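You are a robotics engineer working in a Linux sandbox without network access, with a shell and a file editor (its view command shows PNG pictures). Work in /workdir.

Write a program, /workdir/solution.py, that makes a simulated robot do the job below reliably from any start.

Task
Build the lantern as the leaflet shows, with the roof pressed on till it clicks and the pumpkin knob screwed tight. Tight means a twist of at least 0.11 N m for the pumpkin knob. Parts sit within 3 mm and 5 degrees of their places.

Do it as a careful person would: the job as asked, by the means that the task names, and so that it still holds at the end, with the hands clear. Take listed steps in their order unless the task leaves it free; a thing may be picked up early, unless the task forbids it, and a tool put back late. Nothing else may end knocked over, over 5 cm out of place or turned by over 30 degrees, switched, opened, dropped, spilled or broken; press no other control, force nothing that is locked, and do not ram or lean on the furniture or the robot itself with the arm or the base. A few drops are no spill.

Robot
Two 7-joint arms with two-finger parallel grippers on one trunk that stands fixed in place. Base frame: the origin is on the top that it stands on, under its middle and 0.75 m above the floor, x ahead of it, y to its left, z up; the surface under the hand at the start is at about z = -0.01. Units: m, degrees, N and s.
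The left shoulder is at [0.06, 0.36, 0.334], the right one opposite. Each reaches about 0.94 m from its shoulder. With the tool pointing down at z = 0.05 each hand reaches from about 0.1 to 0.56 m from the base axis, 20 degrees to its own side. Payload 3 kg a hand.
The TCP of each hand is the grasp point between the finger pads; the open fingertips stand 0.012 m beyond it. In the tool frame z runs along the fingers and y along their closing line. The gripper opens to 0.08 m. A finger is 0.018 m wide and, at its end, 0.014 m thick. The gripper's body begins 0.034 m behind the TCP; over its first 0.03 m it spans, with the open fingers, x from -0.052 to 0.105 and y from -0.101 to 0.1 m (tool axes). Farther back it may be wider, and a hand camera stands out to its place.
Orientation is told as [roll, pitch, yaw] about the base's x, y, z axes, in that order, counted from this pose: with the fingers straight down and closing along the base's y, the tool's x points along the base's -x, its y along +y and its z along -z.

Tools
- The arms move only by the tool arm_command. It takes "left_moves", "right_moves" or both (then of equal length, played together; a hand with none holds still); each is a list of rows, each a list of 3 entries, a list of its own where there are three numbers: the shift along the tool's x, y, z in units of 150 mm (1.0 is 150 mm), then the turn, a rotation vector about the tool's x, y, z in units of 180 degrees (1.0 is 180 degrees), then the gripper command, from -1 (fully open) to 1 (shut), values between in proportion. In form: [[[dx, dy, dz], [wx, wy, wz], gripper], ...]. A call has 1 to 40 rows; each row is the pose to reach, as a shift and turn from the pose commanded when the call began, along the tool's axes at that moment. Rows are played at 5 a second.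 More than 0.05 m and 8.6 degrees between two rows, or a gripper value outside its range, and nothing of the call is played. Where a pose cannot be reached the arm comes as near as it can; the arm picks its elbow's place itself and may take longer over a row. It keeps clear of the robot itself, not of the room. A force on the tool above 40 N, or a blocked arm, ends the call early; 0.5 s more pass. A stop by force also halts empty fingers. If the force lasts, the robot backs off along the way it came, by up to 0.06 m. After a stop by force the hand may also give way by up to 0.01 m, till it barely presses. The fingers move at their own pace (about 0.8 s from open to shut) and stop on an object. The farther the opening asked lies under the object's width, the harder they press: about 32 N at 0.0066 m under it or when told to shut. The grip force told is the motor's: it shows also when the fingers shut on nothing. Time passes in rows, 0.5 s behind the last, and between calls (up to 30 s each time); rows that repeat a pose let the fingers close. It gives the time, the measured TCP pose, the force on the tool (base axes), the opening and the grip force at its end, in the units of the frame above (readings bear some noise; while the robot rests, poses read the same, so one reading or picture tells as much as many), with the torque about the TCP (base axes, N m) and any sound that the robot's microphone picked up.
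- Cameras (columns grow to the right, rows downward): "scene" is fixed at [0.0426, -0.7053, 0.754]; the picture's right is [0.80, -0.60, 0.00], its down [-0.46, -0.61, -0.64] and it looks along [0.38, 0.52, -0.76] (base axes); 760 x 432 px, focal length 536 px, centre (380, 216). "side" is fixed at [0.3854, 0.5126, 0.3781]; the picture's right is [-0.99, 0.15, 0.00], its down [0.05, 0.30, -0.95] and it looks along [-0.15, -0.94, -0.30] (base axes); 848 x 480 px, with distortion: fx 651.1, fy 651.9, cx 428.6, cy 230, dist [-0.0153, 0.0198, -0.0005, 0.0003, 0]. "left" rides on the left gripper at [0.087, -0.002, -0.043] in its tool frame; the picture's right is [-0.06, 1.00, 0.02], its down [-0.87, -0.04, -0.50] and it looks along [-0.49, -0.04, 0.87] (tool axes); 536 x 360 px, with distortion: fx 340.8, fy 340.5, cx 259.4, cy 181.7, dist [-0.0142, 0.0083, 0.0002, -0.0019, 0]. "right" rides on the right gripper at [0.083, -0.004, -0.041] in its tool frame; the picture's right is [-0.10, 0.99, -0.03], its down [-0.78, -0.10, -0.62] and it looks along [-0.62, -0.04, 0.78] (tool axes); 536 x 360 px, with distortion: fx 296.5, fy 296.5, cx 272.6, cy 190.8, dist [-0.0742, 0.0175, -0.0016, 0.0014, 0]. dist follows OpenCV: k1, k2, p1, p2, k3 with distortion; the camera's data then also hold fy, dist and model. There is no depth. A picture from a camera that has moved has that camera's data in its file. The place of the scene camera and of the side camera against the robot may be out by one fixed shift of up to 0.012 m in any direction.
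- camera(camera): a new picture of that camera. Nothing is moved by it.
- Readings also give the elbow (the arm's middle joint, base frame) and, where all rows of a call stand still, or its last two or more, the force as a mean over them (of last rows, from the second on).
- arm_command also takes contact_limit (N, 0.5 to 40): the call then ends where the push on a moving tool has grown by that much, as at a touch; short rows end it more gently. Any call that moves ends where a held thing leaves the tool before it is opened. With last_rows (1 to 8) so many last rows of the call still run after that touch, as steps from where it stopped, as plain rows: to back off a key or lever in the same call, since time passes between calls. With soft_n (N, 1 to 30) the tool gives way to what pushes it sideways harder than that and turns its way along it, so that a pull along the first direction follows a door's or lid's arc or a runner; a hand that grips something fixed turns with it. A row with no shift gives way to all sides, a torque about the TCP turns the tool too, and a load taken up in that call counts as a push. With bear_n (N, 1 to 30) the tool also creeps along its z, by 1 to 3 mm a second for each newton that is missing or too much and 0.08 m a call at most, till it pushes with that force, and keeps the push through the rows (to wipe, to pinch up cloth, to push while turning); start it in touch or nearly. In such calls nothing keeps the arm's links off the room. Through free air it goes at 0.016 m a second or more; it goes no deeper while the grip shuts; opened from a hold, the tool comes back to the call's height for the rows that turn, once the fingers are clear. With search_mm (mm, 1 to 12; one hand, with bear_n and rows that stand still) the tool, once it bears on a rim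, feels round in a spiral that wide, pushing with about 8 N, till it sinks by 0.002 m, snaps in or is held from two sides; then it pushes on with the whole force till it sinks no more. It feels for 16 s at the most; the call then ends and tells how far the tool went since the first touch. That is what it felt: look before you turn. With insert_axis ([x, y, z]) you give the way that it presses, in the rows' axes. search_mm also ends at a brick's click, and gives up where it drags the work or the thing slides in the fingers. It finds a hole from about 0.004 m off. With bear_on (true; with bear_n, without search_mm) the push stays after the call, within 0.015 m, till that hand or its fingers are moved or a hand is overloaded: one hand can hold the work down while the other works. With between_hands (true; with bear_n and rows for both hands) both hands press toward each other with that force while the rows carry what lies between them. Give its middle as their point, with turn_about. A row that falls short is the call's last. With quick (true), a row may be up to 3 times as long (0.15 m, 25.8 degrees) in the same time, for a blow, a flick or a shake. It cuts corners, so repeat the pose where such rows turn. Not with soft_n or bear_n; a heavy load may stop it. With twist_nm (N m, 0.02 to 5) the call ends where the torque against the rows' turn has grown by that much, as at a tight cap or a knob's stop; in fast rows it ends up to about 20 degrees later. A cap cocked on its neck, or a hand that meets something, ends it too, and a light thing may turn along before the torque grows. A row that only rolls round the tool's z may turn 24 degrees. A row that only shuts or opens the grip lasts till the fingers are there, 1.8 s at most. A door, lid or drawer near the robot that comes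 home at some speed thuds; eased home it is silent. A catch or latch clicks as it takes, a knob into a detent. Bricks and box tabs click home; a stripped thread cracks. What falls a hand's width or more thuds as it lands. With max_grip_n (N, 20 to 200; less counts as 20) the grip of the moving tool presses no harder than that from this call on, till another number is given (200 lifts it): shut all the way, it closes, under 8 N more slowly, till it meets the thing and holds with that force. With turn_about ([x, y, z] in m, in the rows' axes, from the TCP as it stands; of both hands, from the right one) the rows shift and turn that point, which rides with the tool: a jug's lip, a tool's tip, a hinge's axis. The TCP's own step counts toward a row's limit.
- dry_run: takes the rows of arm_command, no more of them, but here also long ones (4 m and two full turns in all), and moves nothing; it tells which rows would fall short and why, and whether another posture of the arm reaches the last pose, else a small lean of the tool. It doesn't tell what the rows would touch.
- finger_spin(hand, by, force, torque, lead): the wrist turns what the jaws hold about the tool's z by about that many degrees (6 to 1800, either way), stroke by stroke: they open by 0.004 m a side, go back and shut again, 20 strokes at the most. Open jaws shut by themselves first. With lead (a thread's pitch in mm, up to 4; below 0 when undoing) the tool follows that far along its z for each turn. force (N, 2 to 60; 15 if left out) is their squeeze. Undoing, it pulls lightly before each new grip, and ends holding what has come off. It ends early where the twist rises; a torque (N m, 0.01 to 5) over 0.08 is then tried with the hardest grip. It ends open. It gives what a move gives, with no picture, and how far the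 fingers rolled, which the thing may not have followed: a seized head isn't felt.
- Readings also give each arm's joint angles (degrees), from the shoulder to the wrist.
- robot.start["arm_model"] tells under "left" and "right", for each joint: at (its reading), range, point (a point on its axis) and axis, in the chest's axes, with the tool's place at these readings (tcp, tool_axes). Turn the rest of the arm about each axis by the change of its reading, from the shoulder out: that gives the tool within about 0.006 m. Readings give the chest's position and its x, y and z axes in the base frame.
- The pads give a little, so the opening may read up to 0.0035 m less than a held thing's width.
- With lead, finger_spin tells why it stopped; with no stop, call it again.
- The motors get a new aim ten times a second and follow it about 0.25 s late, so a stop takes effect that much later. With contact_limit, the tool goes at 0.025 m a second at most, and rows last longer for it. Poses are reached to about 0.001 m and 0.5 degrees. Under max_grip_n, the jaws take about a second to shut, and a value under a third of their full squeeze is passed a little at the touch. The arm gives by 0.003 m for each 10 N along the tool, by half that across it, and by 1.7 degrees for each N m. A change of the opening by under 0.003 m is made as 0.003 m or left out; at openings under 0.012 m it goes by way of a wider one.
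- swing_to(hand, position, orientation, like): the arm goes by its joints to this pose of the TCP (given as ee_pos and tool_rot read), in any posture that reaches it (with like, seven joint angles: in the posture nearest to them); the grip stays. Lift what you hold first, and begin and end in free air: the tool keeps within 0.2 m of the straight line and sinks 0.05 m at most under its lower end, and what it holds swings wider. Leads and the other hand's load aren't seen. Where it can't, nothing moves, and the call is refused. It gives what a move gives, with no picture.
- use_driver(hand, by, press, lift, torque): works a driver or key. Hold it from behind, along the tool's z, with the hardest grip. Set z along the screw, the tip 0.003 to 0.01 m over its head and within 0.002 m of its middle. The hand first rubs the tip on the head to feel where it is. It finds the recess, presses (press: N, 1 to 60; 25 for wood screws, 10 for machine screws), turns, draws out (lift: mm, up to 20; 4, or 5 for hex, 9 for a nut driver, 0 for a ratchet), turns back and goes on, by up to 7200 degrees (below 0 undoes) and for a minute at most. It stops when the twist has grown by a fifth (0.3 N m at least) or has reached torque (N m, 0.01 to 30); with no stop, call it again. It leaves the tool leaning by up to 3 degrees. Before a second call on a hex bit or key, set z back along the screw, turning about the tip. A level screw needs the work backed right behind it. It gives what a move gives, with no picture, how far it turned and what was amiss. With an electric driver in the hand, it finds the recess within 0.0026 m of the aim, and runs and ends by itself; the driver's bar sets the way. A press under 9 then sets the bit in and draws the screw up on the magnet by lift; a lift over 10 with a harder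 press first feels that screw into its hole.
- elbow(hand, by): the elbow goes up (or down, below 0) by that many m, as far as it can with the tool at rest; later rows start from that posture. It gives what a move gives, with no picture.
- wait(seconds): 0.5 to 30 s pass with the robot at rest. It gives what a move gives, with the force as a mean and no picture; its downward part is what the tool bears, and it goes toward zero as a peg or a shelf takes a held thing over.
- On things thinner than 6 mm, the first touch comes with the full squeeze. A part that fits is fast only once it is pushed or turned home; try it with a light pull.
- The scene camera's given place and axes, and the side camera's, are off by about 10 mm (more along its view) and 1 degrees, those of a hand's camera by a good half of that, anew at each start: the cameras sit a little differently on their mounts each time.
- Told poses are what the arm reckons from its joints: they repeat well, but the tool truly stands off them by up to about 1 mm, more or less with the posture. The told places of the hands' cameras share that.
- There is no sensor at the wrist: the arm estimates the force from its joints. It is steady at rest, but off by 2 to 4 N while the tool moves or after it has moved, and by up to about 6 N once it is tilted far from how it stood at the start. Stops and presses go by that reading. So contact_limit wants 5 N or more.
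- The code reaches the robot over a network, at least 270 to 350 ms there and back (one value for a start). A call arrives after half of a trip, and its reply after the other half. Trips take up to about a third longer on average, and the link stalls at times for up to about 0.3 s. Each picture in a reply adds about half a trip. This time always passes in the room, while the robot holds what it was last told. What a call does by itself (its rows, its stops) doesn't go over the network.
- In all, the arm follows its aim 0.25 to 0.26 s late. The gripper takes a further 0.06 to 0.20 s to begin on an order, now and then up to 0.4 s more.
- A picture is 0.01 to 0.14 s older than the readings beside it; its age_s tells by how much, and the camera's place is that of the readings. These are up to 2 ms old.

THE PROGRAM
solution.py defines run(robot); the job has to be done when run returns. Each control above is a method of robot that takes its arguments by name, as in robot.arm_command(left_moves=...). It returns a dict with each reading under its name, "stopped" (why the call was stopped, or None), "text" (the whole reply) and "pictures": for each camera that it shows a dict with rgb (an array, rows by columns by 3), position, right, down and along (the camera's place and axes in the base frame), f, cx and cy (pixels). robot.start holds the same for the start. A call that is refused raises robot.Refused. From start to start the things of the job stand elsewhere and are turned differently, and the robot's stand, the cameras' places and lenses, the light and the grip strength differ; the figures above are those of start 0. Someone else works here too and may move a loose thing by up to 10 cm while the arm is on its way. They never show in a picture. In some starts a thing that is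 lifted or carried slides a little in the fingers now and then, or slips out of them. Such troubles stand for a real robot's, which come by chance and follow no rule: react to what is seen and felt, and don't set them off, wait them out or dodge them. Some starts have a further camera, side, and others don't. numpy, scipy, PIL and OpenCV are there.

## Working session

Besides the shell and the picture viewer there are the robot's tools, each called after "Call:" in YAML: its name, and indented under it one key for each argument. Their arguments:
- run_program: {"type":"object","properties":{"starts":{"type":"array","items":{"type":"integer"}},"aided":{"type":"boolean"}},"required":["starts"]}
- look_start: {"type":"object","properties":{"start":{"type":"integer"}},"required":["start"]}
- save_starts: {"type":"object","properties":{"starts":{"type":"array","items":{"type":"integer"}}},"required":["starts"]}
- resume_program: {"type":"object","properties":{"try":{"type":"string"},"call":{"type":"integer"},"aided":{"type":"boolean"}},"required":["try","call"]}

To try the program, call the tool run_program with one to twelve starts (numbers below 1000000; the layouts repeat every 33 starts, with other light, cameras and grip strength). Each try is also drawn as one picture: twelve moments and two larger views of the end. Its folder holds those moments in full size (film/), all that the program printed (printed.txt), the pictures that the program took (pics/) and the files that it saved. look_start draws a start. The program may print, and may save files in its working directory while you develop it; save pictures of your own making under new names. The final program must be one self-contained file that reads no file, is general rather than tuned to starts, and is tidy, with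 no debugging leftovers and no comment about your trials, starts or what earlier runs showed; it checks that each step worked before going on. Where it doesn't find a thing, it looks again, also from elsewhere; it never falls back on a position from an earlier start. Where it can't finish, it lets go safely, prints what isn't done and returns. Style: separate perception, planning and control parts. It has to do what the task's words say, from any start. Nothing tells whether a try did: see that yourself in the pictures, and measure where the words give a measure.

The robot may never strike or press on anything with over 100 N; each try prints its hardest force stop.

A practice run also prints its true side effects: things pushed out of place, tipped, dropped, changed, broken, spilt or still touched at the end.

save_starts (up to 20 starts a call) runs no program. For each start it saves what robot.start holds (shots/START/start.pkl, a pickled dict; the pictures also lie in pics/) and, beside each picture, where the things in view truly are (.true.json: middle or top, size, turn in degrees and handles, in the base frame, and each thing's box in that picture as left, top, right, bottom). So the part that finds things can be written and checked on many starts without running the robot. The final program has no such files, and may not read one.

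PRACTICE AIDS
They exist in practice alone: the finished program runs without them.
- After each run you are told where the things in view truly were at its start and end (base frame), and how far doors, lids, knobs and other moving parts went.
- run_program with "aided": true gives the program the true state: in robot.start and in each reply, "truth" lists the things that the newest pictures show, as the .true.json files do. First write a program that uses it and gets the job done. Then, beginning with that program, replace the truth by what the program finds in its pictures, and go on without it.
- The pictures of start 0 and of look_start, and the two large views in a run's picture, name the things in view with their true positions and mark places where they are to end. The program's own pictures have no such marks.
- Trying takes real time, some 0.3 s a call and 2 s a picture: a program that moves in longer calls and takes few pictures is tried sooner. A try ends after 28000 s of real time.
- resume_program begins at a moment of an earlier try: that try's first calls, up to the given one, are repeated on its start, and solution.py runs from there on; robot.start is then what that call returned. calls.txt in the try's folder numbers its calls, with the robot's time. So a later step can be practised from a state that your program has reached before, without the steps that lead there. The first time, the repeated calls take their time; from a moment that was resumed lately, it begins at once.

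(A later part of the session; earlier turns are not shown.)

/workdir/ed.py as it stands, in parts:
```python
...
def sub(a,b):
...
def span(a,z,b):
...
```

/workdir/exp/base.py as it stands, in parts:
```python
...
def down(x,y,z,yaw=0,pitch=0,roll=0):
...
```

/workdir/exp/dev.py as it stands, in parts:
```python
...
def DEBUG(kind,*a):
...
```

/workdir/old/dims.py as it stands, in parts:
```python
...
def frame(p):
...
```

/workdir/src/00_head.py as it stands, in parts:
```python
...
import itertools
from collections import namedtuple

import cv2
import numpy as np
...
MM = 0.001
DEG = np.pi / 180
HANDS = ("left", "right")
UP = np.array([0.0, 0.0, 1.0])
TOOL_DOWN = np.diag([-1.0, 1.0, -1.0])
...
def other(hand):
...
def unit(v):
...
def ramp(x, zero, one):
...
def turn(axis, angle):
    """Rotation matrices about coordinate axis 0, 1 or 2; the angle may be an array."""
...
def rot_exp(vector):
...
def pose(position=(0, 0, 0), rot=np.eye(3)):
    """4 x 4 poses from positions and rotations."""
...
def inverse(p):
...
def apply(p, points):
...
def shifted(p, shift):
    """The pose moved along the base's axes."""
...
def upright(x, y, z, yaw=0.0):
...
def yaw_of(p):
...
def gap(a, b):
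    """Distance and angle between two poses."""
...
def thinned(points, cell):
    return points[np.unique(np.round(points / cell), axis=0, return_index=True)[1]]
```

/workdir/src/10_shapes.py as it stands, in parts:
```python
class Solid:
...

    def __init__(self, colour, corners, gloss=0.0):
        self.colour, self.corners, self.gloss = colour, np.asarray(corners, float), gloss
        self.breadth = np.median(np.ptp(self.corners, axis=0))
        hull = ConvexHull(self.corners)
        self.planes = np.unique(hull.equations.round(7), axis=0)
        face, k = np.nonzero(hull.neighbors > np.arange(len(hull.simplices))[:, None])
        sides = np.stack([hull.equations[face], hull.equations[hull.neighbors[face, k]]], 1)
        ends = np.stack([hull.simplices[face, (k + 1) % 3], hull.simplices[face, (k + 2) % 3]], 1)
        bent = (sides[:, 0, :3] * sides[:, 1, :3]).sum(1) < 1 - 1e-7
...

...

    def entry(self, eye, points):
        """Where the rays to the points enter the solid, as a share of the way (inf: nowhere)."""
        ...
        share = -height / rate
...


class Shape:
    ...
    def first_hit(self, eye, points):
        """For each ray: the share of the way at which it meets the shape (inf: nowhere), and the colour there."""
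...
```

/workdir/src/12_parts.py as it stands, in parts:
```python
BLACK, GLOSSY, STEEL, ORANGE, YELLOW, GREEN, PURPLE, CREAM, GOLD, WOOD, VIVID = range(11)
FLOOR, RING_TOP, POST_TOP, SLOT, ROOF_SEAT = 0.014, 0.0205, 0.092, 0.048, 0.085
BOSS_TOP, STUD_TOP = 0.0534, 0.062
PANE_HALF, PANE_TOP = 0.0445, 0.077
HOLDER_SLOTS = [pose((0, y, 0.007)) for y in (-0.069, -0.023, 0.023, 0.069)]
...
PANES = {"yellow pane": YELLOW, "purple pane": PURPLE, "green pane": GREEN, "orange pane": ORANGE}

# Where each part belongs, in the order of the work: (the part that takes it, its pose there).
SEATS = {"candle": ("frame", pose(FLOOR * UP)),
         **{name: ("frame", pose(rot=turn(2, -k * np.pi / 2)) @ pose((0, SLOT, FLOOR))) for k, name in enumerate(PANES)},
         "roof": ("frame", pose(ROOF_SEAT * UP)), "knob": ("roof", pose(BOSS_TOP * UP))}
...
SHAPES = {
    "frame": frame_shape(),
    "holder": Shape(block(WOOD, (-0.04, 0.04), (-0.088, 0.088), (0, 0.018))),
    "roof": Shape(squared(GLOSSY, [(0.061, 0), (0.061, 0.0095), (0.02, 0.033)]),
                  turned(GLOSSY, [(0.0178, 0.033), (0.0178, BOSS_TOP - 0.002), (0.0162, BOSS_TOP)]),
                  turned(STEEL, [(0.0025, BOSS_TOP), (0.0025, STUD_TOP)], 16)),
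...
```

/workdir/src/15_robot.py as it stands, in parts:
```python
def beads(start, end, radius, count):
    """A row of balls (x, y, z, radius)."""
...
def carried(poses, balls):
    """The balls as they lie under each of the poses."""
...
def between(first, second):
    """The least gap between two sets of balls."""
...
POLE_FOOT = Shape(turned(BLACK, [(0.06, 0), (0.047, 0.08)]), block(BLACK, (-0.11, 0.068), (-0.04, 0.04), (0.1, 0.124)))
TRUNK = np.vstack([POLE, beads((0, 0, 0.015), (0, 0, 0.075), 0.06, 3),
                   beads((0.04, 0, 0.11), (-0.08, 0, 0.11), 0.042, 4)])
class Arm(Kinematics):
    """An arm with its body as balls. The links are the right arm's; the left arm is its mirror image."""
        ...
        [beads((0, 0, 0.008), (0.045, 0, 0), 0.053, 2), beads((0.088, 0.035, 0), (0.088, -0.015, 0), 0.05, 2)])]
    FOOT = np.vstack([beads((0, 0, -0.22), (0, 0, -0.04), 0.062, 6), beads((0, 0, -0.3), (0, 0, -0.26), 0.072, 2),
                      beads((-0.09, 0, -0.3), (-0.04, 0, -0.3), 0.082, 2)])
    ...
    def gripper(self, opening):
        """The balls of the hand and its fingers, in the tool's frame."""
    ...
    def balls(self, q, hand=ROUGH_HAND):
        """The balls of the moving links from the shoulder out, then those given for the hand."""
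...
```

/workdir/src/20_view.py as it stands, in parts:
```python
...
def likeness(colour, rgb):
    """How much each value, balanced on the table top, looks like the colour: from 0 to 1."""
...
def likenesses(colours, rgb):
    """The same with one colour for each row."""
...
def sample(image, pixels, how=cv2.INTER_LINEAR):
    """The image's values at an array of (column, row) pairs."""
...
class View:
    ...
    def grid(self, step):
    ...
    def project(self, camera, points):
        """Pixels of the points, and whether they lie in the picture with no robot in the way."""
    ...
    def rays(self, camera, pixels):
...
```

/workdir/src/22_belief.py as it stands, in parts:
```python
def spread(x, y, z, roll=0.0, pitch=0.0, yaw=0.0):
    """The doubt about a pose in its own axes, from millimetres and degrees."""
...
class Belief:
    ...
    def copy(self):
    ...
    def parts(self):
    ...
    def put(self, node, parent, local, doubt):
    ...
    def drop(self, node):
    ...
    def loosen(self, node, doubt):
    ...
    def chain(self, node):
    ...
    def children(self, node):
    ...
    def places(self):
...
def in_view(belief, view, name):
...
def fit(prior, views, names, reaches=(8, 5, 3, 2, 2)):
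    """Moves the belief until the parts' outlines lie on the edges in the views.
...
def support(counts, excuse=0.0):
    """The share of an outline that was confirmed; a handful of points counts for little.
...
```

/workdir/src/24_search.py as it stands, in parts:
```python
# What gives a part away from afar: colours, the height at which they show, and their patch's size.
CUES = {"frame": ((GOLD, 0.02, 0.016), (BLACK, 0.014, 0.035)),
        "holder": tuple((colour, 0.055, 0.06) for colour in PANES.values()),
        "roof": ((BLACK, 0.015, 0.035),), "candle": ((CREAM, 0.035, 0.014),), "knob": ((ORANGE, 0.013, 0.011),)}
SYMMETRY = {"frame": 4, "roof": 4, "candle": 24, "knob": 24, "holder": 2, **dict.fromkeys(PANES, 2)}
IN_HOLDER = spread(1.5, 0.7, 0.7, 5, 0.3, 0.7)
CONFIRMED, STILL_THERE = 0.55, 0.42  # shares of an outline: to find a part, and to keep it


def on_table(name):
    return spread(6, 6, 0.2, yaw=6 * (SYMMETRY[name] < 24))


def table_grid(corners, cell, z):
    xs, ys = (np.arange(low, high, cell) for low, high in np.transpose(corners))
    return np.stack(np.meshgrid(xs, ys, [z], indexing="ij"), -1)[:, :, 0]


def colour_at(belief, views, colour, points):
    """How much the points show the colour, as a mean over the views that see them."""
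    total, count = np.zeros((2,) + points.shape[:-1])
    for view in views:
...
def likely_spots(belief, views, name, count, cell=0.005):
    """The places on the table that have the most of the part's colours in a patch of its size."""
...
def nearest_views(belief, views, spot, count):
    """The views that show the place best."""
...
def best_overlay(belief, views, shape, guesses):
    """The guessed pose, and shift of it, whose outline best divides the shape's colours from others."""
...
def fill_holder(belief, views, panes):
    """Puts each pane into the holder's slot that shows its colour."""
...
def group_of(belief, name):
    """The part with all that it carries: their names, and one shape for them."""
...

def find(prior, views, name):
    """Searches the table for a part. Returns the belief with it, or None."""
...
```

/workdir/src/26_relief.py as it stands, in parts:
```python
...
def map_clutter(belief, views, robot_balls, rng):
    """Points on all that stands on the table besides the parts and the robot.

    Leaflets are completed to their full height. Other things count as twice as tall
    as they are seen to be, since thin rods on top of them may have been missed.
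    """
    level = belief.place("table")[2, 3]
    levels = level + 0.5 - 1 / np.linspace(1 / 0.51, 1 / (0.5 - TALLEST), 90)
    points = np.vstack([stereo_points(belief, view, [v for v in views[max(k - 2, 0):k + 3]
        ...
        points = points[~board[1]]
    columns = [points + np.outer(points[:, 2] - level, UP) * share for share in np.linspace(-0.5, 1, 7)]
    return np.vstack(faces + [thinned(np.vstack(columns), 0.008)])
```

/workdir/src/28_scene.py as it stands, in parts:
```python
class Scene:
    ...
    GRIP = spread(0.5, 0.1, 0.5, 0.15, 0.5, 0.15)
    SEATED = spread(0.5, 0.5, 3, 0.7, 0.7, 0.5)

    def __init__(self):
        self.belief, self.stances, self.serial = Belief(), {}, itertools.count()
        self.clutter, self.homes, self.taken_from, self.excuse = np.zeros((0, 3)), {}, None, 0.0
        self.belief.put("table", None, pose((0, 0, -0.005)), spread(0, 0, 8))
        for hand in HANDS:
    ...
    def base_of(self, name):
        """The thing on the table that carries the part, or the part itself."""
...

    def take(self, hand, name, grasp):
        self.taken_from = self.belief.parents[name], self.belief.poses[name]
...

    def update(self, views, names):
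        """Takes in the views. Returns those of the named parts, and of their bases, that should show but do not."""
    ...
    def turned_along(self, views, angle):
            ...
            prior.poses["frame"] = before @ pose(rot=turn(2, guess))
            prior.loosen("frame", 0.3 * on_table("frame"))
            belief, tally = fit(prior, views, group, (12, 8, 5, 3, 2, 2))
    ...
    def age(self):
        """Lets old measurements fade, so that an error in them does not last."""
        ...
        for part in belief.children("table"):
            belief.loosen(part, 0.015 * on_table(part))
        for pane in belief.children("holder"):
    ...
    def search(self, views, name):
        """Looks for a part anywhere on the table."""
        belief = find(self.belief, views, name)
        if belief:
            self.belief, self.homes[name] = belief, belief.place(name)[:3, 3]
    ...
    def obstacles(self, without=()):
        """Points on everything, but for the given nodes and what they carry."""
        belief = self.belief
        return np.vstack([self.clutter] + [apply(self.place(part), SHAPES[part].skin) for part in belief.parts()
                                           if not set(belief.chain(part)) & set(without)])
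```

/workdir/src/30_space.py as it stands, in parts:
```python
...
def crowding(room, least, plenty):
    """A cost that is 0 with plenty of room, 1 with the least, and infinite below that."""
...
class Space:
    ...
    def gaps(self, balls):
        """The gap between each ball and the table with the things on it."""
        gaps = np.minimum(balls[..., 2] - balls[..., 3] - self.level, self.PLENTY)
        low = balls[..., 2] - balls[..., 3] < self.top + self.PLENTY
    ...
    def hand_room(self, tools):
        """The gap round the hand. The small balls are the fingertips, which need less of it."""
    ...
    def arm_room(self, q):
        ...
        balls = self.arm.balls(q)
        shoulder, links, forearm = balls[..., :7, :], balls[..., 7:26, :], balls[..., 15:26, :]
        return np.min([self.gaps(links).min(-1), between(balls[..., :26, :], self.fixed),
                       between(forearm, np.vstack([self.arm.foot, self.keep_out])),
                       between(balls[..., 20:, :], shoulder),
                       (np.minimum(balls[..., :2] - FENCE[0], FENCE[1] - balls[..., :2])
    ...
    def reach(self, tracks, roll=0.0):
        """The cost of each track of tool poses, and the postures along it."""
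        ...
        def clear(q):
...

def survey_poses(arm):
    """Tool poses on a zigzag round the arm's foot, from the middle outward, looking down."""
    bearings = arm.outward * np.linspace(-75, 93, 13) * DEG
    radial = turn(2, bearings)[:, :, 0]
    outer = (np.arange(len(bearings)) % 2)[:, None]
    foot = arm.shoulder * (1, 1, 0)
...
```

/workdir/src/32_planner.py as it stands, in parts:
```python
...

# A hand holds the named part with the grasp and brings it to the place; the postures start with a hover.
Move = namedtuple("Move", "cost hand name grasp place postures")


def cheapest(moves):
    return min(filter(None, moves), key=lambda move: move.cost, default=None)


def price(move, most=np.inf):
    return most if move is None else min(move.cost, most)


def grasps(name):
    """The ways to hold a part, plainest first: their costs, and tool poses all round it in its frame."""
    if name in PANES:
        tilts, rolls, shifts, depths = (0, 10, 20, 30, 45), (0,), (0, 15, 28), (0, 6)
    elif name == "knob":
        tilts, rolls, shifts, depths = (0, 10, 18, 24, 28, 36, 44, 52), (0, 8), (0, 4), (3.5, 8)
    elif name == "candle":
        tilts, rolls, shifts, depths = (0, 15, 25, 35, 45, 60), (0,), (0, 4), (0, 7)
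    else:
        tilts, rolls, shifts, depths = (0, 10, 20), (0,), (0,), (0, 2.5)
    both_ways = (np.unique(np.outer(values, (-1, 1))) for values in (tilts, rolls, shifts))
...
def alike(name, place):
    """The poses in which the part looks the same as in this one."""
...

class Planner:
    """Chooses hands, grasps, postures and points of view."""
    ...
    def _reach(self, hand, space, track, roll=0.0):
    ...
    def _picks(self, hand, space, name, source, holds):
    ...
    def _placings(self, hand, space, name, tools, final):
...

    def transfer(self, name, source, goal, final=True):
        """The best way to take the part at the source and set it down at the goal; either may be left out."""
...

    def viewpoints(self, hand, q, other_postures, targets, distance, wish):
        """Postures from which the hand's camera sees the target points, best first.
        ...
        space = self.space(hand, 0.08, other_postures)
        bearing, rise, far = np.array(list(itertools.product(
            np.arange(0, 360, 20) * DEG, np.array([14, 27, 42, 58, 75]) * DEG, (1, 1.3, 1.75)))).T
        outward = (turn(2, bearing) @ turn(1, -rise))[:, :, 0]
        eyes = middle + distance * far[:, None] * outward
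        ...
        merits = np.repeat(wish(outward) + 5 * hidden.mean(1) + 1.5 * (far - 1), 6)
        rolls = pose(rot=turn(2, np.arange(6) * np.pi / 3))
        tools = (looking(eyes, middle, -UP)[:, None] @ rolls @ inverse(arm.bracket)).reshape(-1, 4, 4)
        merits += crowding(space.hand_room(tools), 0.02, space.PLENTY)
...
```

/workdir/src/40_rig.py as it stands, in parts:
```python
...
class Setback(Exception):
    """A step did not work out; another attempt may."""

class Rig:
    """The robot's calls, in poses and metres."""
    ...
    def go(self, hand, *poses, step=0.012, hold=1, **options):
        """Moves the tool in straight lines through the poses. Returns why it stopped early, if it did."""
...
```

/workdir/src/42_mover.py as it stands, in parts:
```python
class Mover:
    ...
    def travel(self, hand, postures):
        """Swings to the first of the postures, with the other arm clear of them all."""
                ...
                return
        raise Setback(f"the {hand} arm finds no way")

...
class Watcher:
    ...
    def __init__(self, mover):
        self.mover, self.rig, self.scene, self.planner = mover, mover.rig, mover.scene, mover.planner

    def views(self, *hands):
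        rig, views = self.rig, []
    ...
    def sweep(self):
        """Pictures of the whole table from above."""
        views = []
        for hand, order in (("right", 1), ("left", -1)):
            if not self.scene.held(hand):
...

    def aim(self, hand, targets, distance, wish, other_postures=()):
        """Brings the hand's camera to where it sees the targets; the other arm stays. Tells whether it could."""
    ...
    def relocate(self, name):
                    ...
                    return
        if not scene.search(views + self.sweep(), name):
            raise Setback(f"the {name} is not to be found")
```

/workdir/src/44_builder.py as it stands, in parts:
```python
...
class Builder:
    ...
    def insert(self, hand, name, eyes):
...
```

View /workdir/v/a.png

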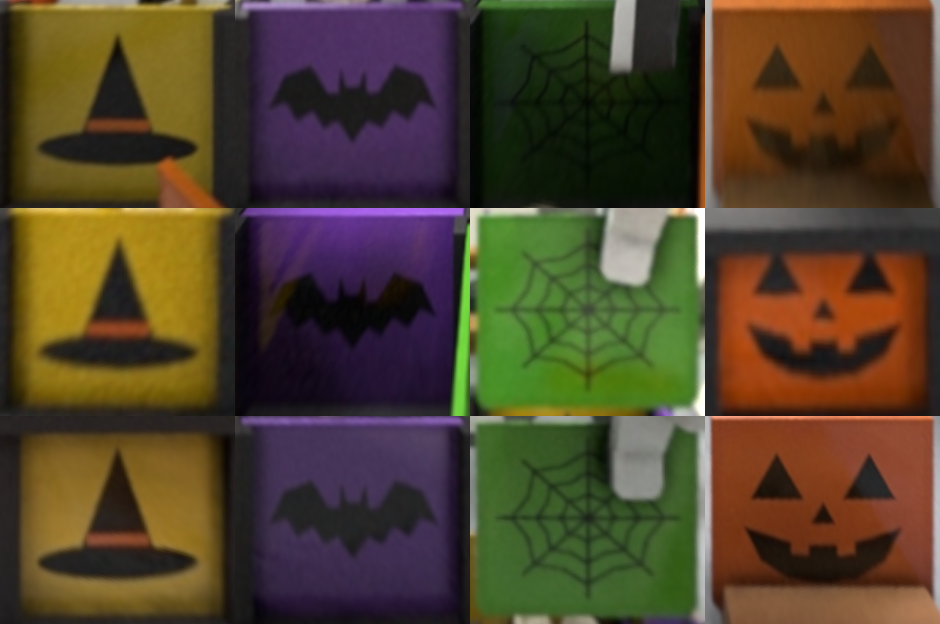

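```bash
cd /workdir && python3 - <<'E'
from ed import *
sub('''        self.planes = np.unique(hull.equations.round(7), axis=0)
''','''        self.planes = np.unique(hull.equations.round(7), axis=0)
        self.facets, self.normals = self.corners[hull.simplices], hull.equations[:, :3]
        self.middle = (self.corners.min(0) + self.corners.max(0)) / 2
''')
sub('''    def entry(self, eye, points):''','''    def patches(self, count, rng):
        """Random points that stand for equal shares of the surface, and their normals."""
        areas = np.linalg.norm(np.cross(*np.swapaxes(np.diff(self.facets, axis=1), 0, 1)), axis=1)
        chosen = np.searchsorted(np.cumsum(areas), (np.arange(count) + 0.5) * areas.sum() / count)
        return (rng.dirichlet((1, 1, 1), (count, 1)) @ self.facets[chosen])[:, 0], self.normals[chosen]

    def entry(self, eye, points):''')
sub('''# Where each part belongs,''','''# A dark spot of each pane's picture, as (x, z), where a pane that is upside down would be clear.
# The cobweb looks the same both ways up.
MOTIFS = {"yellow pane": (0.02, 0.021), "purple pane": (0.019, 0.047),
          "green pane": (0, PANE_TOP / 2), "orange pane": (0.004, 0.019)}

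# Where each part belongs,''')
span('CUES = {"frame"','SYMMETRY =','''CUES = {"frame": ((GOLD, 0.02, 0.016), (BLACK, 0.014, 0.035)),
        "holder": tuple((colour, 0.055, 0.06) for colour in PANES.values()),
        "roof": ((BLACK, 0.015, 0.035),), "candle": ((CREAM, 0.035, 0.014),), "knob": ((ORANGE, 0.013, 0.011),),
        **{name: ((colour, 0.02, 0.03),) for name, colour in PANES.items()}}
''')
span('IN_HOLDER = spread','def table_grid','''IN_HOLDER = spread(1.5, 0.7, 0.7, 5, 0.3, 0.7)
SEATED = spread(0.5, 0.5, 3, 0.7, 0.7, 0.5)
CONFIRMED, STILL_THERE = 0.55, 0.42  # shares of an outline: to find a part, and to keep it


def play(name, parent, local):
    """The doubt about a part at rest: it is small for the ways in which its support holds it."""
    if parent != "table":
        return IN_HOLDER if parent == "holder" else SEATED
    up = abs(local[2, :3])
    flat = up.max() > np.cos(0.3 * DEG) and apply(local, SHAPES[name].skin)[:, 2].min() < 0.002
    doubt = spread(*(6 - 5.8 * up), *(6 * up)) if flat else spread(6, 6, 6, 8, 8, 8)
    return doubt * (1, 1, 1, 1, 1, SYMMETRY[name] < 24)


''')
span('def find(prior, views, name):',None,'''def standing_guesses(prior, views, name):
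    """Poses in which the part, with all that it carries, may stand upright on the table."""
    group, shape = group_of(prior, name)
    spots, yaws = likely_spots(prior, views, name, 10), np.arange(0, 2 * np.pi / SYMMETRY[name], 15 * DEG)
    if name in prior.poses and len(group) > 1:
        spots = prior.place(name)[:3, 3] + table_grid([(-0.1, -0.1), (0.11, 0.11)], 0.066, 0.0).reshape(-1, 3)
        yaws = yaw_of(prior.place(name)) + np.arange(-3, 4) * 15 * DEG
    taken = [prior.place(part)[:3, 3] for part in prior.children("table") if part != name]
    for spot in spots:
        near = nearest_views(prior, views, spot, 3)
        if near and all(np.linalg.norm(spot - place) > 0.03 for place in taken):
            yield best_overlay(prior, near, shape, pose(spot, turn(2, yaws)))


def put_to_test(prior, views, name, parent, guess):
    """Fits the part from a guessed pose. Returns the share of its outline that is confirmed, and the belief."""
    belief, near, local = prior.copy(), nearest_views(prior, views, guess[:3, 3], 5), inverse(prior.place(parent)) @ guess
    belief.put(name, parent, local, play(name, parent, local))
    if name == "holder" and name not in prior.poses:
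        fill_holder(belief, near or views, list(PANES))
    elif name == "holder":
        for pane in belief.children(name):
            belief.loosen(pane, IN_HOLDER)
    belief, tally = fit(belief, near, group_of(prior, name)[0], (10, 7, 4, 2, 2))
    shown = any(in_view(belief, view, name) > 0.75 for view in near)
    return shown * np.mean([support(counts) for counts in tally.values() if counts.any()] or [0]), belief


def find(prior, views, name, fallen):
    """Searches the table for a part. Returns the belief with it, or None."""
    found = list(fallen_trials(prior, views, name)) if fallen else []
    if name not in PANES:
        found += [put_to_test(prior, views, name, "table", guess) for guess in standing_guesses(prior, views, name)]
    share, belief = max(found, key=lambda entry: entry[0], default=(0, None))
    DEBUG("find", name, [entry[0] for entry in found])
    return belief if share > CONFIRMED else None


''')
open('src/25_fallen.py','w').write('''def unexplained_colour(belief, view, name):
    """Two maps at half size: how much a pixel speaks for or against the part, and the depth of the other parts."""
    camera, pixels = belief.camera(view), view.grid(2)
    rgb, ends = view.colours(pixels), camera[:3, 3] + unit(view.rays(camera, pixels)).reshape(-1, 3)
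    depths, colours = np.stack([SHAPES[part].first_hit(apply(inverse(place), camera[:3, 3]), apply(inverse(place), ends))
                                for part, place in belief.places().items() if part != name], 1)
    explained = np.isfinite(depths.min(0)) * likenesses(np.choose(depths.argmin(0), colours), rgb.reshape(-1, 3))
    like = likeness(SHAPES[name].solids[0].colour, rgb)
    like = np.maximum(like, ndimage.binary_fill_holes(like > 0.4)) * (1 - 0.6 * explained.reshape(like.shape))
    return (like - 0.4).astype(np.float32), depths.min(0).reshape(like.shape).astype(np.float32)


def best_cover(belief, maps, solid, spot, rng, count=400):
    """The pose near the spot, in any attitude, in which the solid covers its colour best in the maps of the views."""
    points, normals = solid.patches(160, rng)
    middles, rots = np.tile(spot + 0.02 * UP, (count, 1)), rot_exp(rng.normal(0, 3, (count, 3)))
    for scatter in np.geomspace(1, 0.04, 16):
        fresh = scatter * rng.random((count, 1))
        middles, rots = middles + rng.normal(0, 0.03, (count, 3)) * fresh, rot_exp(rng.normal(0, 0.7, (count, 3)) * fresh) @ rots
        middles[:, 2] = np.maximum(middles[:, 2], spot[2] - ((solid.corners - solid.middle) @ rots[:, 2].T).min(0))
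        surface, scores = middles[:, None] + (points - solid.middle) @ np.swapaxes(rots, 1, 2), np.zeros(count)
        for view, (gain, depth) in maps.items():
            camera = belief.camera(view)
            (pixels, shown), sight = view.project(camera, surface), camera[:3, 3] - surface
            shown &= sample(depth, pixels / 2, cv2.INTER_NEAREST) > np.linalg.norm(sight, axis=-1)
            scores += (sample(gain, pixels / 2) * shown * (unit(sight) @ rots * normals).sum(-1).clip(0)).sum(1)
        fittest = np.argsort(-scores)[np.arange(count) // 6]
        middles, rots = middles[fittest], rots[fittest]
    return pose(middles[0], rots[0]) @ pose(-solid.middle)


def turned_over(name, place, axis, angle):
    middle = SHAPES[name].solids[0].middle
    return place @ pose(middle, turn(axis, angle)) @ pose(-middle)


def laid_flat(name, place, level):
    """The nearest pose in which the part lies on the table with one of its axes upright."""
    axes, middle = np.vstack([place[:3, :3].T, -place[:3, :3].T]), SHAPES[name].solids[0].middle
    top = axes[axes[:, 2].argmax()]
    rot = rot_exp(unit(np.cross(top, UP)) * np.arccos(min(top[2], 1))) @ place[:3, :3]
    flat = pose(apply(place, middle), rot) @ pose(-middle)
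    return shifted(flat, (level - apply(flat, SHAPES[name].skin)[:, 2].min()) * UP)


def sorted_out(belief, views, name, place, dropped_at):
    """Of the poses with this outline: a pane the way up that its picture shows, a round part with its y level."""
    if SYMMETRY[name] == 24:
        return place @ pose(rot=turn(2, np.arctan2(place[2, 1], place[2, 0])))
    if name not in PANES:
        return place
    spots = np.array([(side * MOTIFS[name][0], 0, MOTIFS[name][1]) for side in (-1, 1)])

    def brightness(guess):
        seen = [view.project(belief.camera(view), apply(guess, spots)) for view in views]
        return np.mean([view.colours(pixels).max(-1) * shown + 0.5 * ~shown for view, (pixels, shown) in zip(views, seen)])

    return min((place, turned_over(name, place, 1, np.pi)),
               key=lambda guess: brightness(guess) + 0.2 * np.linalg.norm(guess[:3, 3] - dropped_at))


def fallen_trials(prior, views, name):
    """Tests where a fallen part may be: in its seat, back in the holder, lying flat, or propped up anyhow."""
    rng, dropped_at, level = np.random.default_rng(len(views)), prior.place(name)[:3, 3], prior.place("table")[2, 3]
    others = [prior.poses[pane] for pane in prior.children("holder") if pane != name]
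    slots = [slot for slot in HOLDER_SLOTS if name in PANES and all(gap(slot, there)[0] > 0.02 for there in others)]
    for parent, local in [SEATS[name]] + [("holder", slot) for slot in slots]:
        share, belief = put_to_test(prior, views, name, parent, prior.place(parent) @ local)
        yield 1.2 * share * (gap(belief.poses[name], local)[0] < 0.012), belief
    maps = {view: unexplained_colour(prior, view, name) for view in views}
    for spot in likely_spots(prior, views, name, 5):
        near = nearest_views(prior, views, spot, 4)
        cover = best_cover(prior, {view: maps[view] for view in near}, SHAPES[name].solids[0], spot, rng)
        for angle in (0, np.pi / 2 if name in PANES else np.pi):
            share, belief = put_to_test(prior, near, name, "table", turned_over(name, cover, 1, angle))
            if share > STILL_THERE:
                place = sorted_out(belief, near, name, belief.place(name), dropped_at)
                share, belief = put_to_test(prior, near, name, "table", place)
                yield 0.92 * share, belief
                yield put_to_test(prior, near, name, "table", laid_flat(name, place, level))


''')
# relief
span('    Leaflets are completed to their full height.','    level = belief.place("table")[2, 3]\n    levels','''    Leaflets are completed to their full height. Other things are drawn out to twice the height that is seen,
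    since thin rods on top of them may have been missed: a fourth column tells how far a point is drawn out.
    """
''')
span('    columns = [points + np.outer',None,'''    columns = np.vstack([np.insert(points + np.outer(points[:, 2] - level, UP) * share, 3, share, axis=1)
                         for share in np.linspace(-0.5, 1, 7)])
    return np.vstack([np.insert(face, 3, 0, axis=1) for face in faces] + [thinned(columns, 0.008)])


''')
sub('np.round(points / cell)','np.round(points[:, :3] / cell)')
# scene
sub('    SEATED = spread(0.5, 0.5, 3, 0.7, 0.7, 0.5)\n\n    def __init__','\n    def __init__')
sub('        self.clutter, self.homes, self.taken_from, self.excuse = np.zeros((0, 3)), {}, None, 0.0\n','''        self.clutter, self.homes, self.fallen = np.zeros((0, 4)), {}, set()
        self.excuse, self.caution, self.held_width = 0.0, 1.0, 0.0
''')
span('    def take(self, hand, name, grasp):','    def update(self, views, names):','''    def play(self, name):
        return play(name, self.belief.parents[name], self.belief.poses[name])

    def take(self, hand, name, grasp, width):
        self.belief.put("grip", self.stances[hand][0], pose(), self.GRIP)
        self.belief.put(name, "grip", inverse(grasp), np.zeros(6))
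        self.fallen.discard(name)
        self.held_width = width
        self.unsettle(name)

    def leave(self, name, parent, local):
        """Notes that the held part now stands on the table or in another part."""
        self.belief.put(name, parent, local, play(name, parent, local) / (1 + 2 * (parent == "roof")))
        self.belief.drop("grip")

    def lose(self, name):
        """Notes that the held part has fallen."""
        self.leave(name, "table", pose(self.belief.place(name)[:3, 3] * (1, 1, 0)))
        self.fallen.add(name)

    def unsettle(self, name, scale=1.0):
        """Allows for the part to have slipped in the fingers or to have been nudged."""
        parent = self.belief.parents[name]
        if parent == "grip":
            wobble = 3 * (self.held_width != WIDTHS[name])
            self.belief.loosen("grip", scale * spread(2, 0, 2, wobble, 0.3 if name == "knob" else 3))
            self.belief.loosen(name, scale * spread(0, 0, 0, yaw=4 * (name == "roof")))
        else:
            self.belief.loosen(self.base_of(name), scale * 0.3 * self.play(self.base_of(name)))
            if parent != "table":
                self.belief.loosen(name, min(scale, 1) * self.play(name))

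''')
sub('0.3 * on_table("frame")','0.3 * self.play("frame")')
sub('0.015 * on_table(part)','0.015 * self.play(part)')
sub('find(self.belief, views, name)\n','find(self.belief, views, name, name in self.fallen)\n')
span('        belief = self.belief\n        return np.vstack([self.clutter]',None,'''        parts = [part for part in self.belief.parts() if not set(self.belief.chain(part)) & set(without)]
        return np.vstack([self.clutter[self.clutter[:, 3] <= self.caution, :3]]
                         + [apply(self.place(part), SHAPES[part].skin) for part in parts])


''')
sub('''# A dark spot of each''','''WIDTHS = {"candle": 0.038, "roof": 0.035, "knob": 0.03, **dict.fromkeys(PANES, 0.003)}  # where the fingers go

# A dark spot of each''')
E
grep -n "on_table" src/* ; for s in 19 21 28 2 31; do ./dg 26 | grep "^start$s " | grep -o "SLIP[^@]*@[0-9]*.*" | cut -c1-330;  ./dg 27 | grep "^start$s " | grep -o "SLIP[^@]*@[0-9]*.*" | cut -c1-330; done
```

```text
SLIP orange pane [-222.  192.  118.]@308 !the orange pane slipped out of the fingers@308 !the orange pane was not where it had been@321 !the orange pane was not where it had been@332 !the orange pane was not where it had been@343 !the orange pane was not where it had been@353 Done: ['candle', 'yellow pane', 'purple pane', 'green
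SLIP purple pane [  54. -177.  119.]@185 !the purple pane slipped out of the fingers@185 !the purple pane was not where it had been@196 !the purple pane was not where it had been@206 !the purple pane was not where it had been@216 !the purple pane was not where it had been@226 Done: ['candle', 'yellow pane']@226
SLIP green pane [ 105. -195.  118.]@262 !the green pane slipped out of the fingers@262 !the green pane was not where it had been@279 !the green pane was not where it had been@298 !the green pane was not where it had been@316 !the green pane was not where it had been@334 Done: ['candle', 'yellow pane', 'purple pane']@334
SLIP roof [ 0. -0. 77.]@309 !the roof slipped out of the fingers@309 <the held thing left the tool@319> SLIP roof [-0.  0. 45.]@322 !the roof slipped out of the fingers@322 <the held thing left the tool@333> SLIP roof [-0.  0. 34.]@336 !the roof slipped out of the fingers@336 ~'snap'}@387 [knob@393] Done: ['candle', 'yellow pane
SLIP roof [   3. -177.  135.]@334 !the roof slipped out of the fingers@334 !the roof was not where it had been@346 ~'snap'}@398 [knob@404] !the left hand cannot get at the knob that way@412 Done: ['candle', 'yellow pane', 'purple pane', 'green pane', 'orange pane', 'roof', 'knob']@718
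```

```bash
cd /workdir && cat > src/31_grasps.py <<'E'
# height: of the grip on the part; lift: of the part over its seat when it arrives; entry: how deep it goes in.
Handling = namedtuple("Handling", "height lift entry")
HANDLING = {"candle": Handling(0.046, 0.11, RING_TOP - FLOOR),
            "roof": Handling(0.047, 0.05, POST_TOP - ROOF_SEAT),
            "knob": Handling(0.013, 0.045, STUD_TOP - BOSS_TOP),
            **dict.fromkeys(PANES, Handling(0.065, 0.11, POST_TOP - FLOOR))}
APPROACH, NEAR, HOP, HOVER = 0.085, 0.03, 0.015, 0.005
STROKE, LEAD = np.linspace(60, -60, 7) * DEG, MM / (2 * np.pi)  # the knob's turn for each grip, and its thread
FINGERTIPS = np.array([0.009, 0.01, 0.012])  # a corner of the shut fingers, in the tool's frame

# Ways to hold a part where it has that width, plainest first: for each cost, a row of tool poses in the part's frame.
Grips = namedtuple("Grips", "width costs tools")


def opening_for(width):
    return float(np.clip(width + 0.013, 0.026, 0.08)) if width else 0.0


def backed(tool, distance):
    return tool @ pose(-distance * UP)


def both_ways(*values):
    return np.unique(np.outer(values, (-1, 1)))


def mixes(*choices):
    """One array for each set of choices; together they run through all combinations."""
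    return np.array(list(itertools.product(*choices))).T


def spins(count):
    return pose(rot=turn(2, np.arange(count) * 2 * np.pi / count))


def holds_at(x, z, tilt, roll, back):
    """Tool poses that point at (x, 0, z) from above, tilted, rolled and drawn back; in millimetres and degrees."""
    return (pose(np.column_stack([x, 0 * x, z]) * MM, turn(0, roll * DEG) @ turn(1, tilt * DEG))
            @ pose(np.outer(back, MM * UP), TOOL_DOWN))


def grasps(name):
    """The grips with which a part can be set down."""
    if name in PANES:
        tilts, rolls, shifts, backs = (0, 10, 20, 30, 45), (0,), (0, 15, 28), (0, 6)
    elif name == "knob":
        tilts, rolls, shifts, backs = (0, 10, 18, 24, 28, 36, 44, 52), (0, 8), (0, 4), (3.5, 8)
    elif name == "candle":
        tilts, rolls, shifts, backs = (0, 15, 25, 35, 45, 60), (0,), (0, 4), (0, 7)
    else:
        tilts, rolls, shifts, backs = (0, 10, 20), (0,), (0,), (0, 2.5)
    x, z, tilt, roll, back = mixes(both_ways(*shifts), [HANDLING[name].height / MM],
                                   both_ways(*tilts), both_ways(*rolls), backs)
    costs = 0.3 * (tilt != 0) + (tilt / 40) ** 2 + abs(roll) / 15 + np.sqrt(abs(x) / 30) + (back - backs[0]) / 8
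    holds = holds_at(x, z, tilt, roll, back)[np.argsort(costs), None]
    return Grips(WIDTHS[name], np.sort(costs), spins(2 if name in PANES else 24) @ holds)


def plain_grasp(name):
    return grasps(name).tools[0, 0]


def makeshift_grasps(name):
    """Further sets of grips, for a part that lies badly or goes from hand to hand.

    The first comes from all sides. The second takes a flat pane by its edges or the candle by its flame.
    """
    def grips(width, xs, zs, tilts=range(0, 360, 15), rolls=(0,), backs=(0,)):
        holds = holds_at(*mixes(xs, zs, tilts, rolls, backs))
        holds = holds[between(carried(holds, Arm.HAND), SHAPES[name].balls) > -0.004]
        return Grips(width, np.full(len(holds), 3.0), holds[:, None] @ spins(2))

    if name in PANES:
        return [grips(WIDTHS[name], both_ways(0, 32), (12, 38.5, 65)),
                grips(PANE_TOP, both_ways(0, 16, 30), (38.5,), (0,), both_ways(90), (10.7,))]
    if name == "candle":
        return [grips(WIDTHS[name], (0,), (10, 27), backs=(3,)), grips(0.008, (0,), (69.5,), both_ways(0, 15, 30))]
    return [grips(WIDTHS[name], (0,), (13,), backs=(3.5,))] if name == "knob" else []


def presses(name, place, way):
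    """Poses of the shut fingertips just over the knob or a lying pane, from which they can slide it that way."""
    middle = apply(place, SHAPES[name].solids[0].middle)
    if name in PANES:
        spots = middle + np.outer((0.026, 0), unit(way - (way @ place[:3, 1]) * place[:3, 1])) + 0.002 * UP
    else:
        spots = np.array([middle - 0.005 * way + 0.012 * UP])
    spot, tilt, roll = mixes(range(len(spots)), both_ways(0, 10, 25), both_ways(0, 20, 28))
    hands = spins(24) @ pose(rot=turn(0, roll * DEG) @ turn(1, tilt * DEG) @ TOOL_DOWN)[:, None]
    tools = pose(spots[spot, None] + HOVER * UP) @ hands @ pose(np.sign(hands[..., 2, :3].round(3)) * FINGERTIPS)
    costs = 0.5 * spot + (tilt / 40) ** 2 + (roll / 30) ** 2
    return Grips(0.0, np.sort(costs), inverse(place) @ tools[np.argsort(costs)])


E
python3 - <<'E'
from ed import *
s=open('src/32_planner.py').read()
head='''# A hand holds the named part with the grasp and brings it to the place; the postures start with a hover.
Move = namedtuple("Move", "cost hand name width grasp place postures")
HOPELESS = 20  # the cost of a move for which there is no way


def cheapest(moves):
    return min(filter(None, moves), key=lambda move: move.cost, default=None)


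def price(move, most=np.inf):
    return most if move is None else min(move.cost, most)


def batches(costs, size):
    """Slices of growing length through rising costs, each with its least cost."""
    start = 0
    while start < len(costs):
        yield costs[start], slice(start, start + size)
        start, size = start + size, 2 * size


'''
s=head+s[s.index('class Planner:'):]
a=s.index('    def transfer('); z=s.index('    def viewpoints(')
s=s[:a]+'''    def _arrivals(self, hand, space, name, goal, holds, final=True):
        """The cost of setting the part down with each of the holds, turned in the best of the ways that look alike."""
        costs = self._placings(hand, space, name, goal @ holds, final)[0]
        return np.tile(costs.reshape(len(costs), SYMMETRY[name], -1).min(1), SYMMETRY[name])

    def transfer(self, name, source, goal, final=True, grips=None):
        """The best way to take the part at the source and set it down at the goal; either may be left out."""
        best, (width, style_costs, styles) = None, grips or grasps(name)
        spaces = {hand: self.space(hand, opening_for(width), without=[name]) for hand in HANDS}
        if name == "knob" and final and goal is not None:
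            style_costs, styles = style_costs[:1], styles[:1]
        for (least, batch), (hand, space) in itertools.product(batches(style_costs, 1), spaces.items()):
            if least > price(best):
                break
            holds = styles[batch]
            costs, postures = np.zeros(holds.shape[:2]), np.zeros(holds.shape[:2])
            if source is not None:
                costs, postures = self._picks(hand, space, name, source, holds)
            live = np.isfinite(costs).any(1)
            if goal is not None and live.any():
                costs[live] += self._arrivals(hand, space, name, goal, holds[live], final)
            costs += style_costs[batch, None]
            k = np.unravel_index(costs.argmin(), costs.shape)
            if costs[k] < price(best):
                best = Move(costs[k], hand, name, width, holds[k], goal, postures[k])
        return best

    def retrieve(self, name):
        """The best way to get the part into a hand at all."""
        best = None
        for grips in (grasps(name), *makeshift_grasps(name)):
            if grips.costs[0] < price(best):
                best = cheapest([best, self.transfer(name, self.scene.place(name), None, grips=grips)])
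        return best

    def set_down(self, hand, name, width, grasp, place, final):
        """The best way for the hand to have the part at the place with that grasp, or None."""
        goals = place @ spins(SYMMETRY[name])
        costs, postures = self._placings(hand, self.space(hand, width + 0.01, without=[name]), name, goals @ grasp, final)
        k = costs.argmin()
        return Move(costs[k], hand, name, width, grasp, goals[k], postures[k]) if costs[k] < np.inf else None

    def floor_plan(self, without):
        """All that stands on the table but for one thing, as seen from above."""
        points = [self.scene.obstacles([without]), POLE_FOOT.skin] + [arm.plate for arm in self.arms.values()]
        return cKDTree(np.vstack(points)[:, :2])

    def free_spots(self, name, count=8):
        """Places where the part could stand clear of everything and is easy to reach."""
        spots = table_grid([(0.1, -0.75), (0.46, 0.3)], 0.01, self.scene.level()).reshape(-1, 3)
        room = self.floor_plan(name).query(spots[:, :2])[0] - np.linalg.norm(SHAPES[name].skin[:, :2], axis=1).max()
        reaches = np.array([np.linalg.norm((spots - arm.shoulder)[:, :2], axis=1) for arm in self.arms.values()])
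        cost = crowding(room, 0.01, 0.07) + crowding(reaches.min(0), 0.2, 0.34) + ramp(reaches.max(0), 0.68, 0.79)
        chosen = []
        while len(chosen) < count and np.isfinite(cost).any():
            chosen.append(spots[cost.argmin()])
            cost[np.linalg.norm(spots - chosen[-1], axis=1) < 0.07] = np.inf
        return [pose(spot) for spot in chosen]

    def relay(self, name):
        """The best way to bring the part to a free spot from which it can be fitted."""
        source, seat = self.scene.place(name), self.scene.seat(name)
        best, pick = None, price(self.transfer(name, source, None))
        onward = [(price(self.transfer(name, spot, seat)), spot) for spot in self.free_spots(name) if pick < np.inf]
        for cost, spot in sorted(onward, key=lambda entry: entry[0]):
            if cost + pick + 1 < price(best):
                move = self.transfer(name, source, spot, False)
                if cost + price(move) < price(best):
                    best = move._replace(cost=cost + move.cost)
        return best

    def _meeting(self, name, holds):
        """Moves that bring the hands to the part in the air, each hand with its (width, grasp); or None."""
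        wrists = [backed(holds[hand][1], 0.2)[:3, 3] for hand in HANDS]
        across, sideways = unit(wrists[0] - wrists[1]), np.array([0, 1.0, 0])
        x, y, z, swivel, spin = mixes((0.28, 0.4), both_ways(0, 0.12), (0.22, 0.36), both_ways(0, 30), range(0, 360, 30))
        facing = rot_exp(np.pi * unit(across + sideways + 1e-6))
        places = (pose(np.column_stack([x, y, z]), turn(2, swivel * DEG) @ turn(1, spin * DEG) @ facing)
                  @ pose(-SHAPES[name].middle))
        costs, postures = 2 * z, {hand: np.zeros((len(z), 2, 7)) for hand in HANDS}
        for hand, (width, grasp) in holds.items():
            live = np.isfinite(costs)
            track = [backed(places[live] @ grasp, distance) for distance in (APPROACH, 0)]
            extra, postures[hand][live] = self._reach(hand, self.space(hand, 0.08, without=[name]), track)
            costs[live] += extra
        for k in np.argsort(costs)[:np.isfinite(costs).sum()]:
            left, right = (self.arms[hand].balls(postures[hand][k]) for hand in HANDS)
            if min(between(a[:, :Arm.LINK_BALLS], b.reshape(-1, 4)).min() for a, b in ((left, right), (right, left))) > 0.04:
                return [Move(costs[k], hand, name, *holds[hand], places[k], postures[hand][k]) for hand in holds]
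        return None

    def handover(self, giver, name):
        """Moves of the giver and the taker that leave the part in a grasp for its seat, or else with its top free."""
        scene, taker, options = self.scene, other(giver), []
        held, opening = scene.grasp(name), opening_for(WIDTHS[name])
        giving = np.vstack([carried(backed(held, distance), self.arms[giver].gripper(opening_for(scene.held_width)))
                            for distance in (0, NEAR)])
        for last, grips in zip((True, False), (grasps(name), *makeshift_grasps(name))):
            rooms = [between(carried(backed(grips.tools, distance), self.arms[taker].gripper(opening)), giving)
                     for distance in (0, NEAR, APPROACH)]
            costs = grips.costs[:, None] + 3 * crowding(np.min(rooms, axis=0), 0.008, 0.03)
            live = np.isfinite(costs).any(1)
            if last and live.any():
                space = self.space(taker, opening, without=[name])
                costs[live] += self._arrivals(taker, space, name, scene.seat(name), grips.tools[live])
            elif not last:
                costs += 3 - grips.tools[..., 2, 2]
            options += [(costs[k], grips.tools[k]) for k in zip(*np.nonzero(costs < np.inf))]
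        meetings = (self._meeting(name, {giver: (scene.held_width, held), taker: (WIDTHS[name], grasp)})
                    for _, grasp in sorted(options, key=lambda option: option[0])[:10])
        return next(filter(None, meetings), None)

    def trouble(self, name):
        """How hard it is to get the part to its seat. A pane cannot be set down on the way, only handed over."""
        seat = self.scene.seat(name)
        direct = price(self.transfer(name, self.scene.place(name), seat)) if name in PANES else np.inf
        if direct < 8:
            return direct
        return min(direct, price(self.retrieve(name), HOPELESS) + 6 * (name in PANES)
                   + 2 * price(self.transfer(name, None, seat), HOPELESS))

    def _drag(self, carrier, handle, shift):
        """The best way to shift a thing: by a part that stands in it, or else with the fingertips on its top."""
        source, moves = self.scene.place(handle), []
        grips = presses(handle, source, unit(shift)) if handle == carrier else grasps(handle)
        count = None if handle == carrier else 15
        tools = source @ grips.tools[:count]
        track = [backed(tools, APPROACH), shifted(backed(tools, APPROACH), shift), shifted(tools, shift), tools]
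        for hand in HANDS:
            around, within = (self.space(hand, opening_for(grips.width), without=[part]) for part in (carrier, handle))
            costs, postures = self._reach(hand, around, track)
            costs += grips.costs[:count, None] + crowding(within.hand_room(tools), 0.002, 0.025)
            k = np.unravel_index(costs.argmin(), costs.shape)
            moves.append(Move(costs[k], hand, handle, grips.width, grips.tools[k], shifted(source, shift), postures[k]))
        return cheapest(moves)

    def _shifts(self, carrier, length):
        """Shifts that keep a thing clear of the others. The holder goes only lengthwise and stays near its place."""
        place = self.scene.belief.place(carrier)
        homeward = (self.scene.homes[carrier] - place[:3, 3]) * (1, 1, 0)
        if carrier == "holder":
            shifts = np.outer(both_ways(0.6, 1) * length, place[:3, 1])
            shifts = shifts[np.linalg.norm(shifts - homeward, axis=1) < 0.043]
        else:
            shifts = homeward * (carrier == "frame") + length * spins(8)[:, :3, 0]
        plan, skin = self.floor_plan(carrier), apply(place, SHAPES[carrier].balls[:, :3])
        tracks = skin + np.linspace(0, 1, 4)[:, None, None] * shifts[:, None, None]
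        close = ramp(plan.query(tracks[..., :2])[0], 0.012, 0)
        return shifts[np.all([(x <= x[:, :1] + 0.1).all(1) for x in (close.max(2), close.sum(2))], axis=0)]

    def _eased(self, name, carrier, shift):
        """The trouble with the part after that shift of the carrier."""
        belief = self.scene.belief
        start, belief.poses[carrier] = belief.poses[carrier], shifted(belief.poses[carrier], shift)
        trouble, belief.poses[carrier] = self.trouble(name), start
        return trouble

    def shove(self, name):
        """A short drag of the part itself, the holder or the frame that makes the part much easier to fit, or None."""
        belief, now = self.scene.belief, self.trouble(name)
        stages = [[("holder", 0.04), ("frame", 0.036)]] * (now > (5 if name in PANES else 9))
        if now >= HOPELESS:
            low = belief.parents[name] == "table" and name in (*PANES, "knob")
            stages = [[(name, 0.04), (name, 0.08)]] * low + stages + [[("frame", 0.07)], [("frame", 0.11)]]
        handles = {"holder": belief.children("holder"), name: [name],
                   "frame": ["roof"] if "roof" in belief.children("frame") else belief.children("frame")}
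        for stage in stages:
            options = [(self._eased(name, carrier, shift), carrier, shift) for carrier, length in stage
                       if handles[carrier] for shift in self._shifts(carrier, length)]
            for trouble, carrier, shift in sorted(options, key=lambda option: option[0]):
                if trouble < now - (2 if now < HOPELESS else 8):
                    move = cheapest(self._drag(carrier, handle, shift) for handle in handles[carrier])
                    if move.cost < now - 1:
                        return move
        return None

'''+s[z:]
open('src/32_planner.py','w').write(s)
sub('''        bearing, rise, far = np.array(list(itertools.product(
            np.arange(0, 360, 20) * DEG, np.array([14, 27, 42, 58, 75]) * DEG, (1, 1.3, 1.75)))).T
        outward = (turn(2, bearing) @ turn(1, -rise))[:, :, 0]''','''        bearing, rise, far = mixes(range(0, 360, 20), (14, 27, 42, 58, 75), (1, 1.3, 1.75))
        outward = (turn(2, bearing * DEG) @ turn(1, -rise * DEG))[:, :, 0]''')
sub('''        rolls = pose(rot=turn(2, np.arange(6) * np.pi / 3))
''','')
sub('[:, None] @ rolls @','[:, None] @ spins(6) @')
sub('''    FOOT = np.vstack([beads((0, 0, -0.22)''','''    LINK_BALLS = sum(map(len, LINKS))
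    FOOT = np.vstack([beads((0, 0, -0.22)''')
sub('''        shoulder, links, forearm = balls[..., :7, :], balls[..., 7:26, :], balls[..., 15:26, :]
        return np.min([self.gaps(links).min(-1), between(balls[..., :26, :], self.fixed),''','''        links = balls[..., :Arm.LINK_BALLS, :]
        shoulder, forearm, wrist = links[..., :7, :], links[..., 15:, :], balls[..., 20:, :]
        return np.min([self.gaps(links[..., 7:, :]).min(-1), between(links, self.fixed),''')
sub('between(balls[..., 20:, :], shoulder)','between(wrist, shoulder)')
sub('''        """The gap between each ball and the table with the things on it."""
        gaps = np.minimum(balls[..., 2] - balls[..., 3] - self.level, self.PLENTY)''','''        """The gap between each ball and the table with the things on it. The fingertips may graze the table."""
        gaps = np.minimum(balls[..., 2] - balls[..., 3] - self.level + 0.002 * (balls[..., 3] < 0.01), self.PLENTY)''')
span('def survey_poses(arm):','    radial =','''def survey_poses(arm, phase):
    """Tool poses on a zigzag round the arm's foot, from the middle outward, looking down; each phase has its own."""
    bearings = arm.outward * (np.linspace(-75, 93, 13) + 5 * (phase // 2 % 3)) * DEG
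''')
sub('(np.arange(len(bearings)) % 2)','((np.arange(len(bearings)) + phase) % 2)')
# watcher
sub('mover, mover.rig, mover.scene, mover.planner\n','mover, mover.rig, mover.scene, mover.planner\n        self.phases = itertools.count()\n')
span('        views = []\n        for hand, order in','    def aim(self, hand','''        views, phase = [], next(self.phases)
        for hand, order in (("right", 1), ("left", -1)):
            if not self.scene.held(hand):
                tools = survey_poses(self.rig.arms[hand], phase)[::order, None]
                costs, postures = self.planner.space(hand, 0.08).reach(tools)
                for track in postures[np.isfinite(costs)]:
                    with suppress(NoWay):
                        self.mover.travel(hand, track)
                        views += self.views(hand)
        return views

    def survey(self):
        """Finds all that is missing and maps what else stands on the table."""
        scene, views = self.scene, self.sweep()
        for name in list(scene.missing):
            scene.search(views, name)
        if scene.missing:
            raise Setback("not found: " + ", ".join(scene.missing))
        scene.update(views, [])
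        bodies = np.vstack([TRUNK] + [arm.foot for arm in self.rig.arms.values()])
        if not any(map(scene.held, HANDS)):
            scene.clutter = map_clutter(scene.belief, views, bodies, self.mover.rng)
        scene.age()

''')
span('        if not scene.search(views + self.sweep(), name):',None,'''        self.survey()


''')
sub('raise Setback(f"the {hand} arm finds no way")','raise NoWay(f"the {hand} arm finds no way")')
sub('''class Rig:''','''class NoWay(Setback):
    """An arm cannot get to where it should go."""


class Rig:''')
sub('from collections import namedtuple\n','from collections import namedtuple\nfrom contextlib import suppress\n')
sub('''        self.excuse, self.caution,''','''        self.missing = [name for name in CUES if name not in PANES]
        self.excuse, self.caution,''')
span('    def lose(self, name):','    def unsettle','''    def miss(self, name):
        """Notes that the thing that carries the part has to be found again."""
        if self.belief.parents[name] != "grip" and self.base_of(name) not in self.missing:
            self.missing.append(self.base_of(name))

    def lose(self, name):
        """Notes that the part has fallen."""
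        self.leave(name, "table", pose(self.belief.place(name)[:3, 3] * (1, 1, 0)))
        self.fallen.add(name)
        self.miss(name)

''')
sub('''        """Notes that the held part now stands on the table or in another part."""
        self.belief.put(name, parent, local, play(name, parent, local) / (1 + 2 * (parent == "roof")))
        self.belief.drop("grip")
''','''        """Notes that the part now stands on the table or in another part."""
        if self.belief.parents[name] == "grip":
            self.belief.drop("grip")
        self.belief.put(name, parent, local, play(name, parent, local) / (1 + 2 * (parent == "roof")))
''')
sub('''belief.place(name)[:3, 3]
        return belief is not None''','''belief.place(name)[:3, 3]
            self.missing.remove(name)
        return belief is not None''')
E
grep -n "homes" src/*
```

```text
src/28_scene.py:9:        self.clutter, self.homes, self.fallen = np.zeros((0, 4)), {}, set()
src/28_scene.py:154:            self.belief, self.homes[name] = belief, belief.place(name)[:3, 3]
src/32_planner.py:226:        homeward = (self.scene.homes[carrier] - place[:3, 3]) * (1, 1, 0)
```

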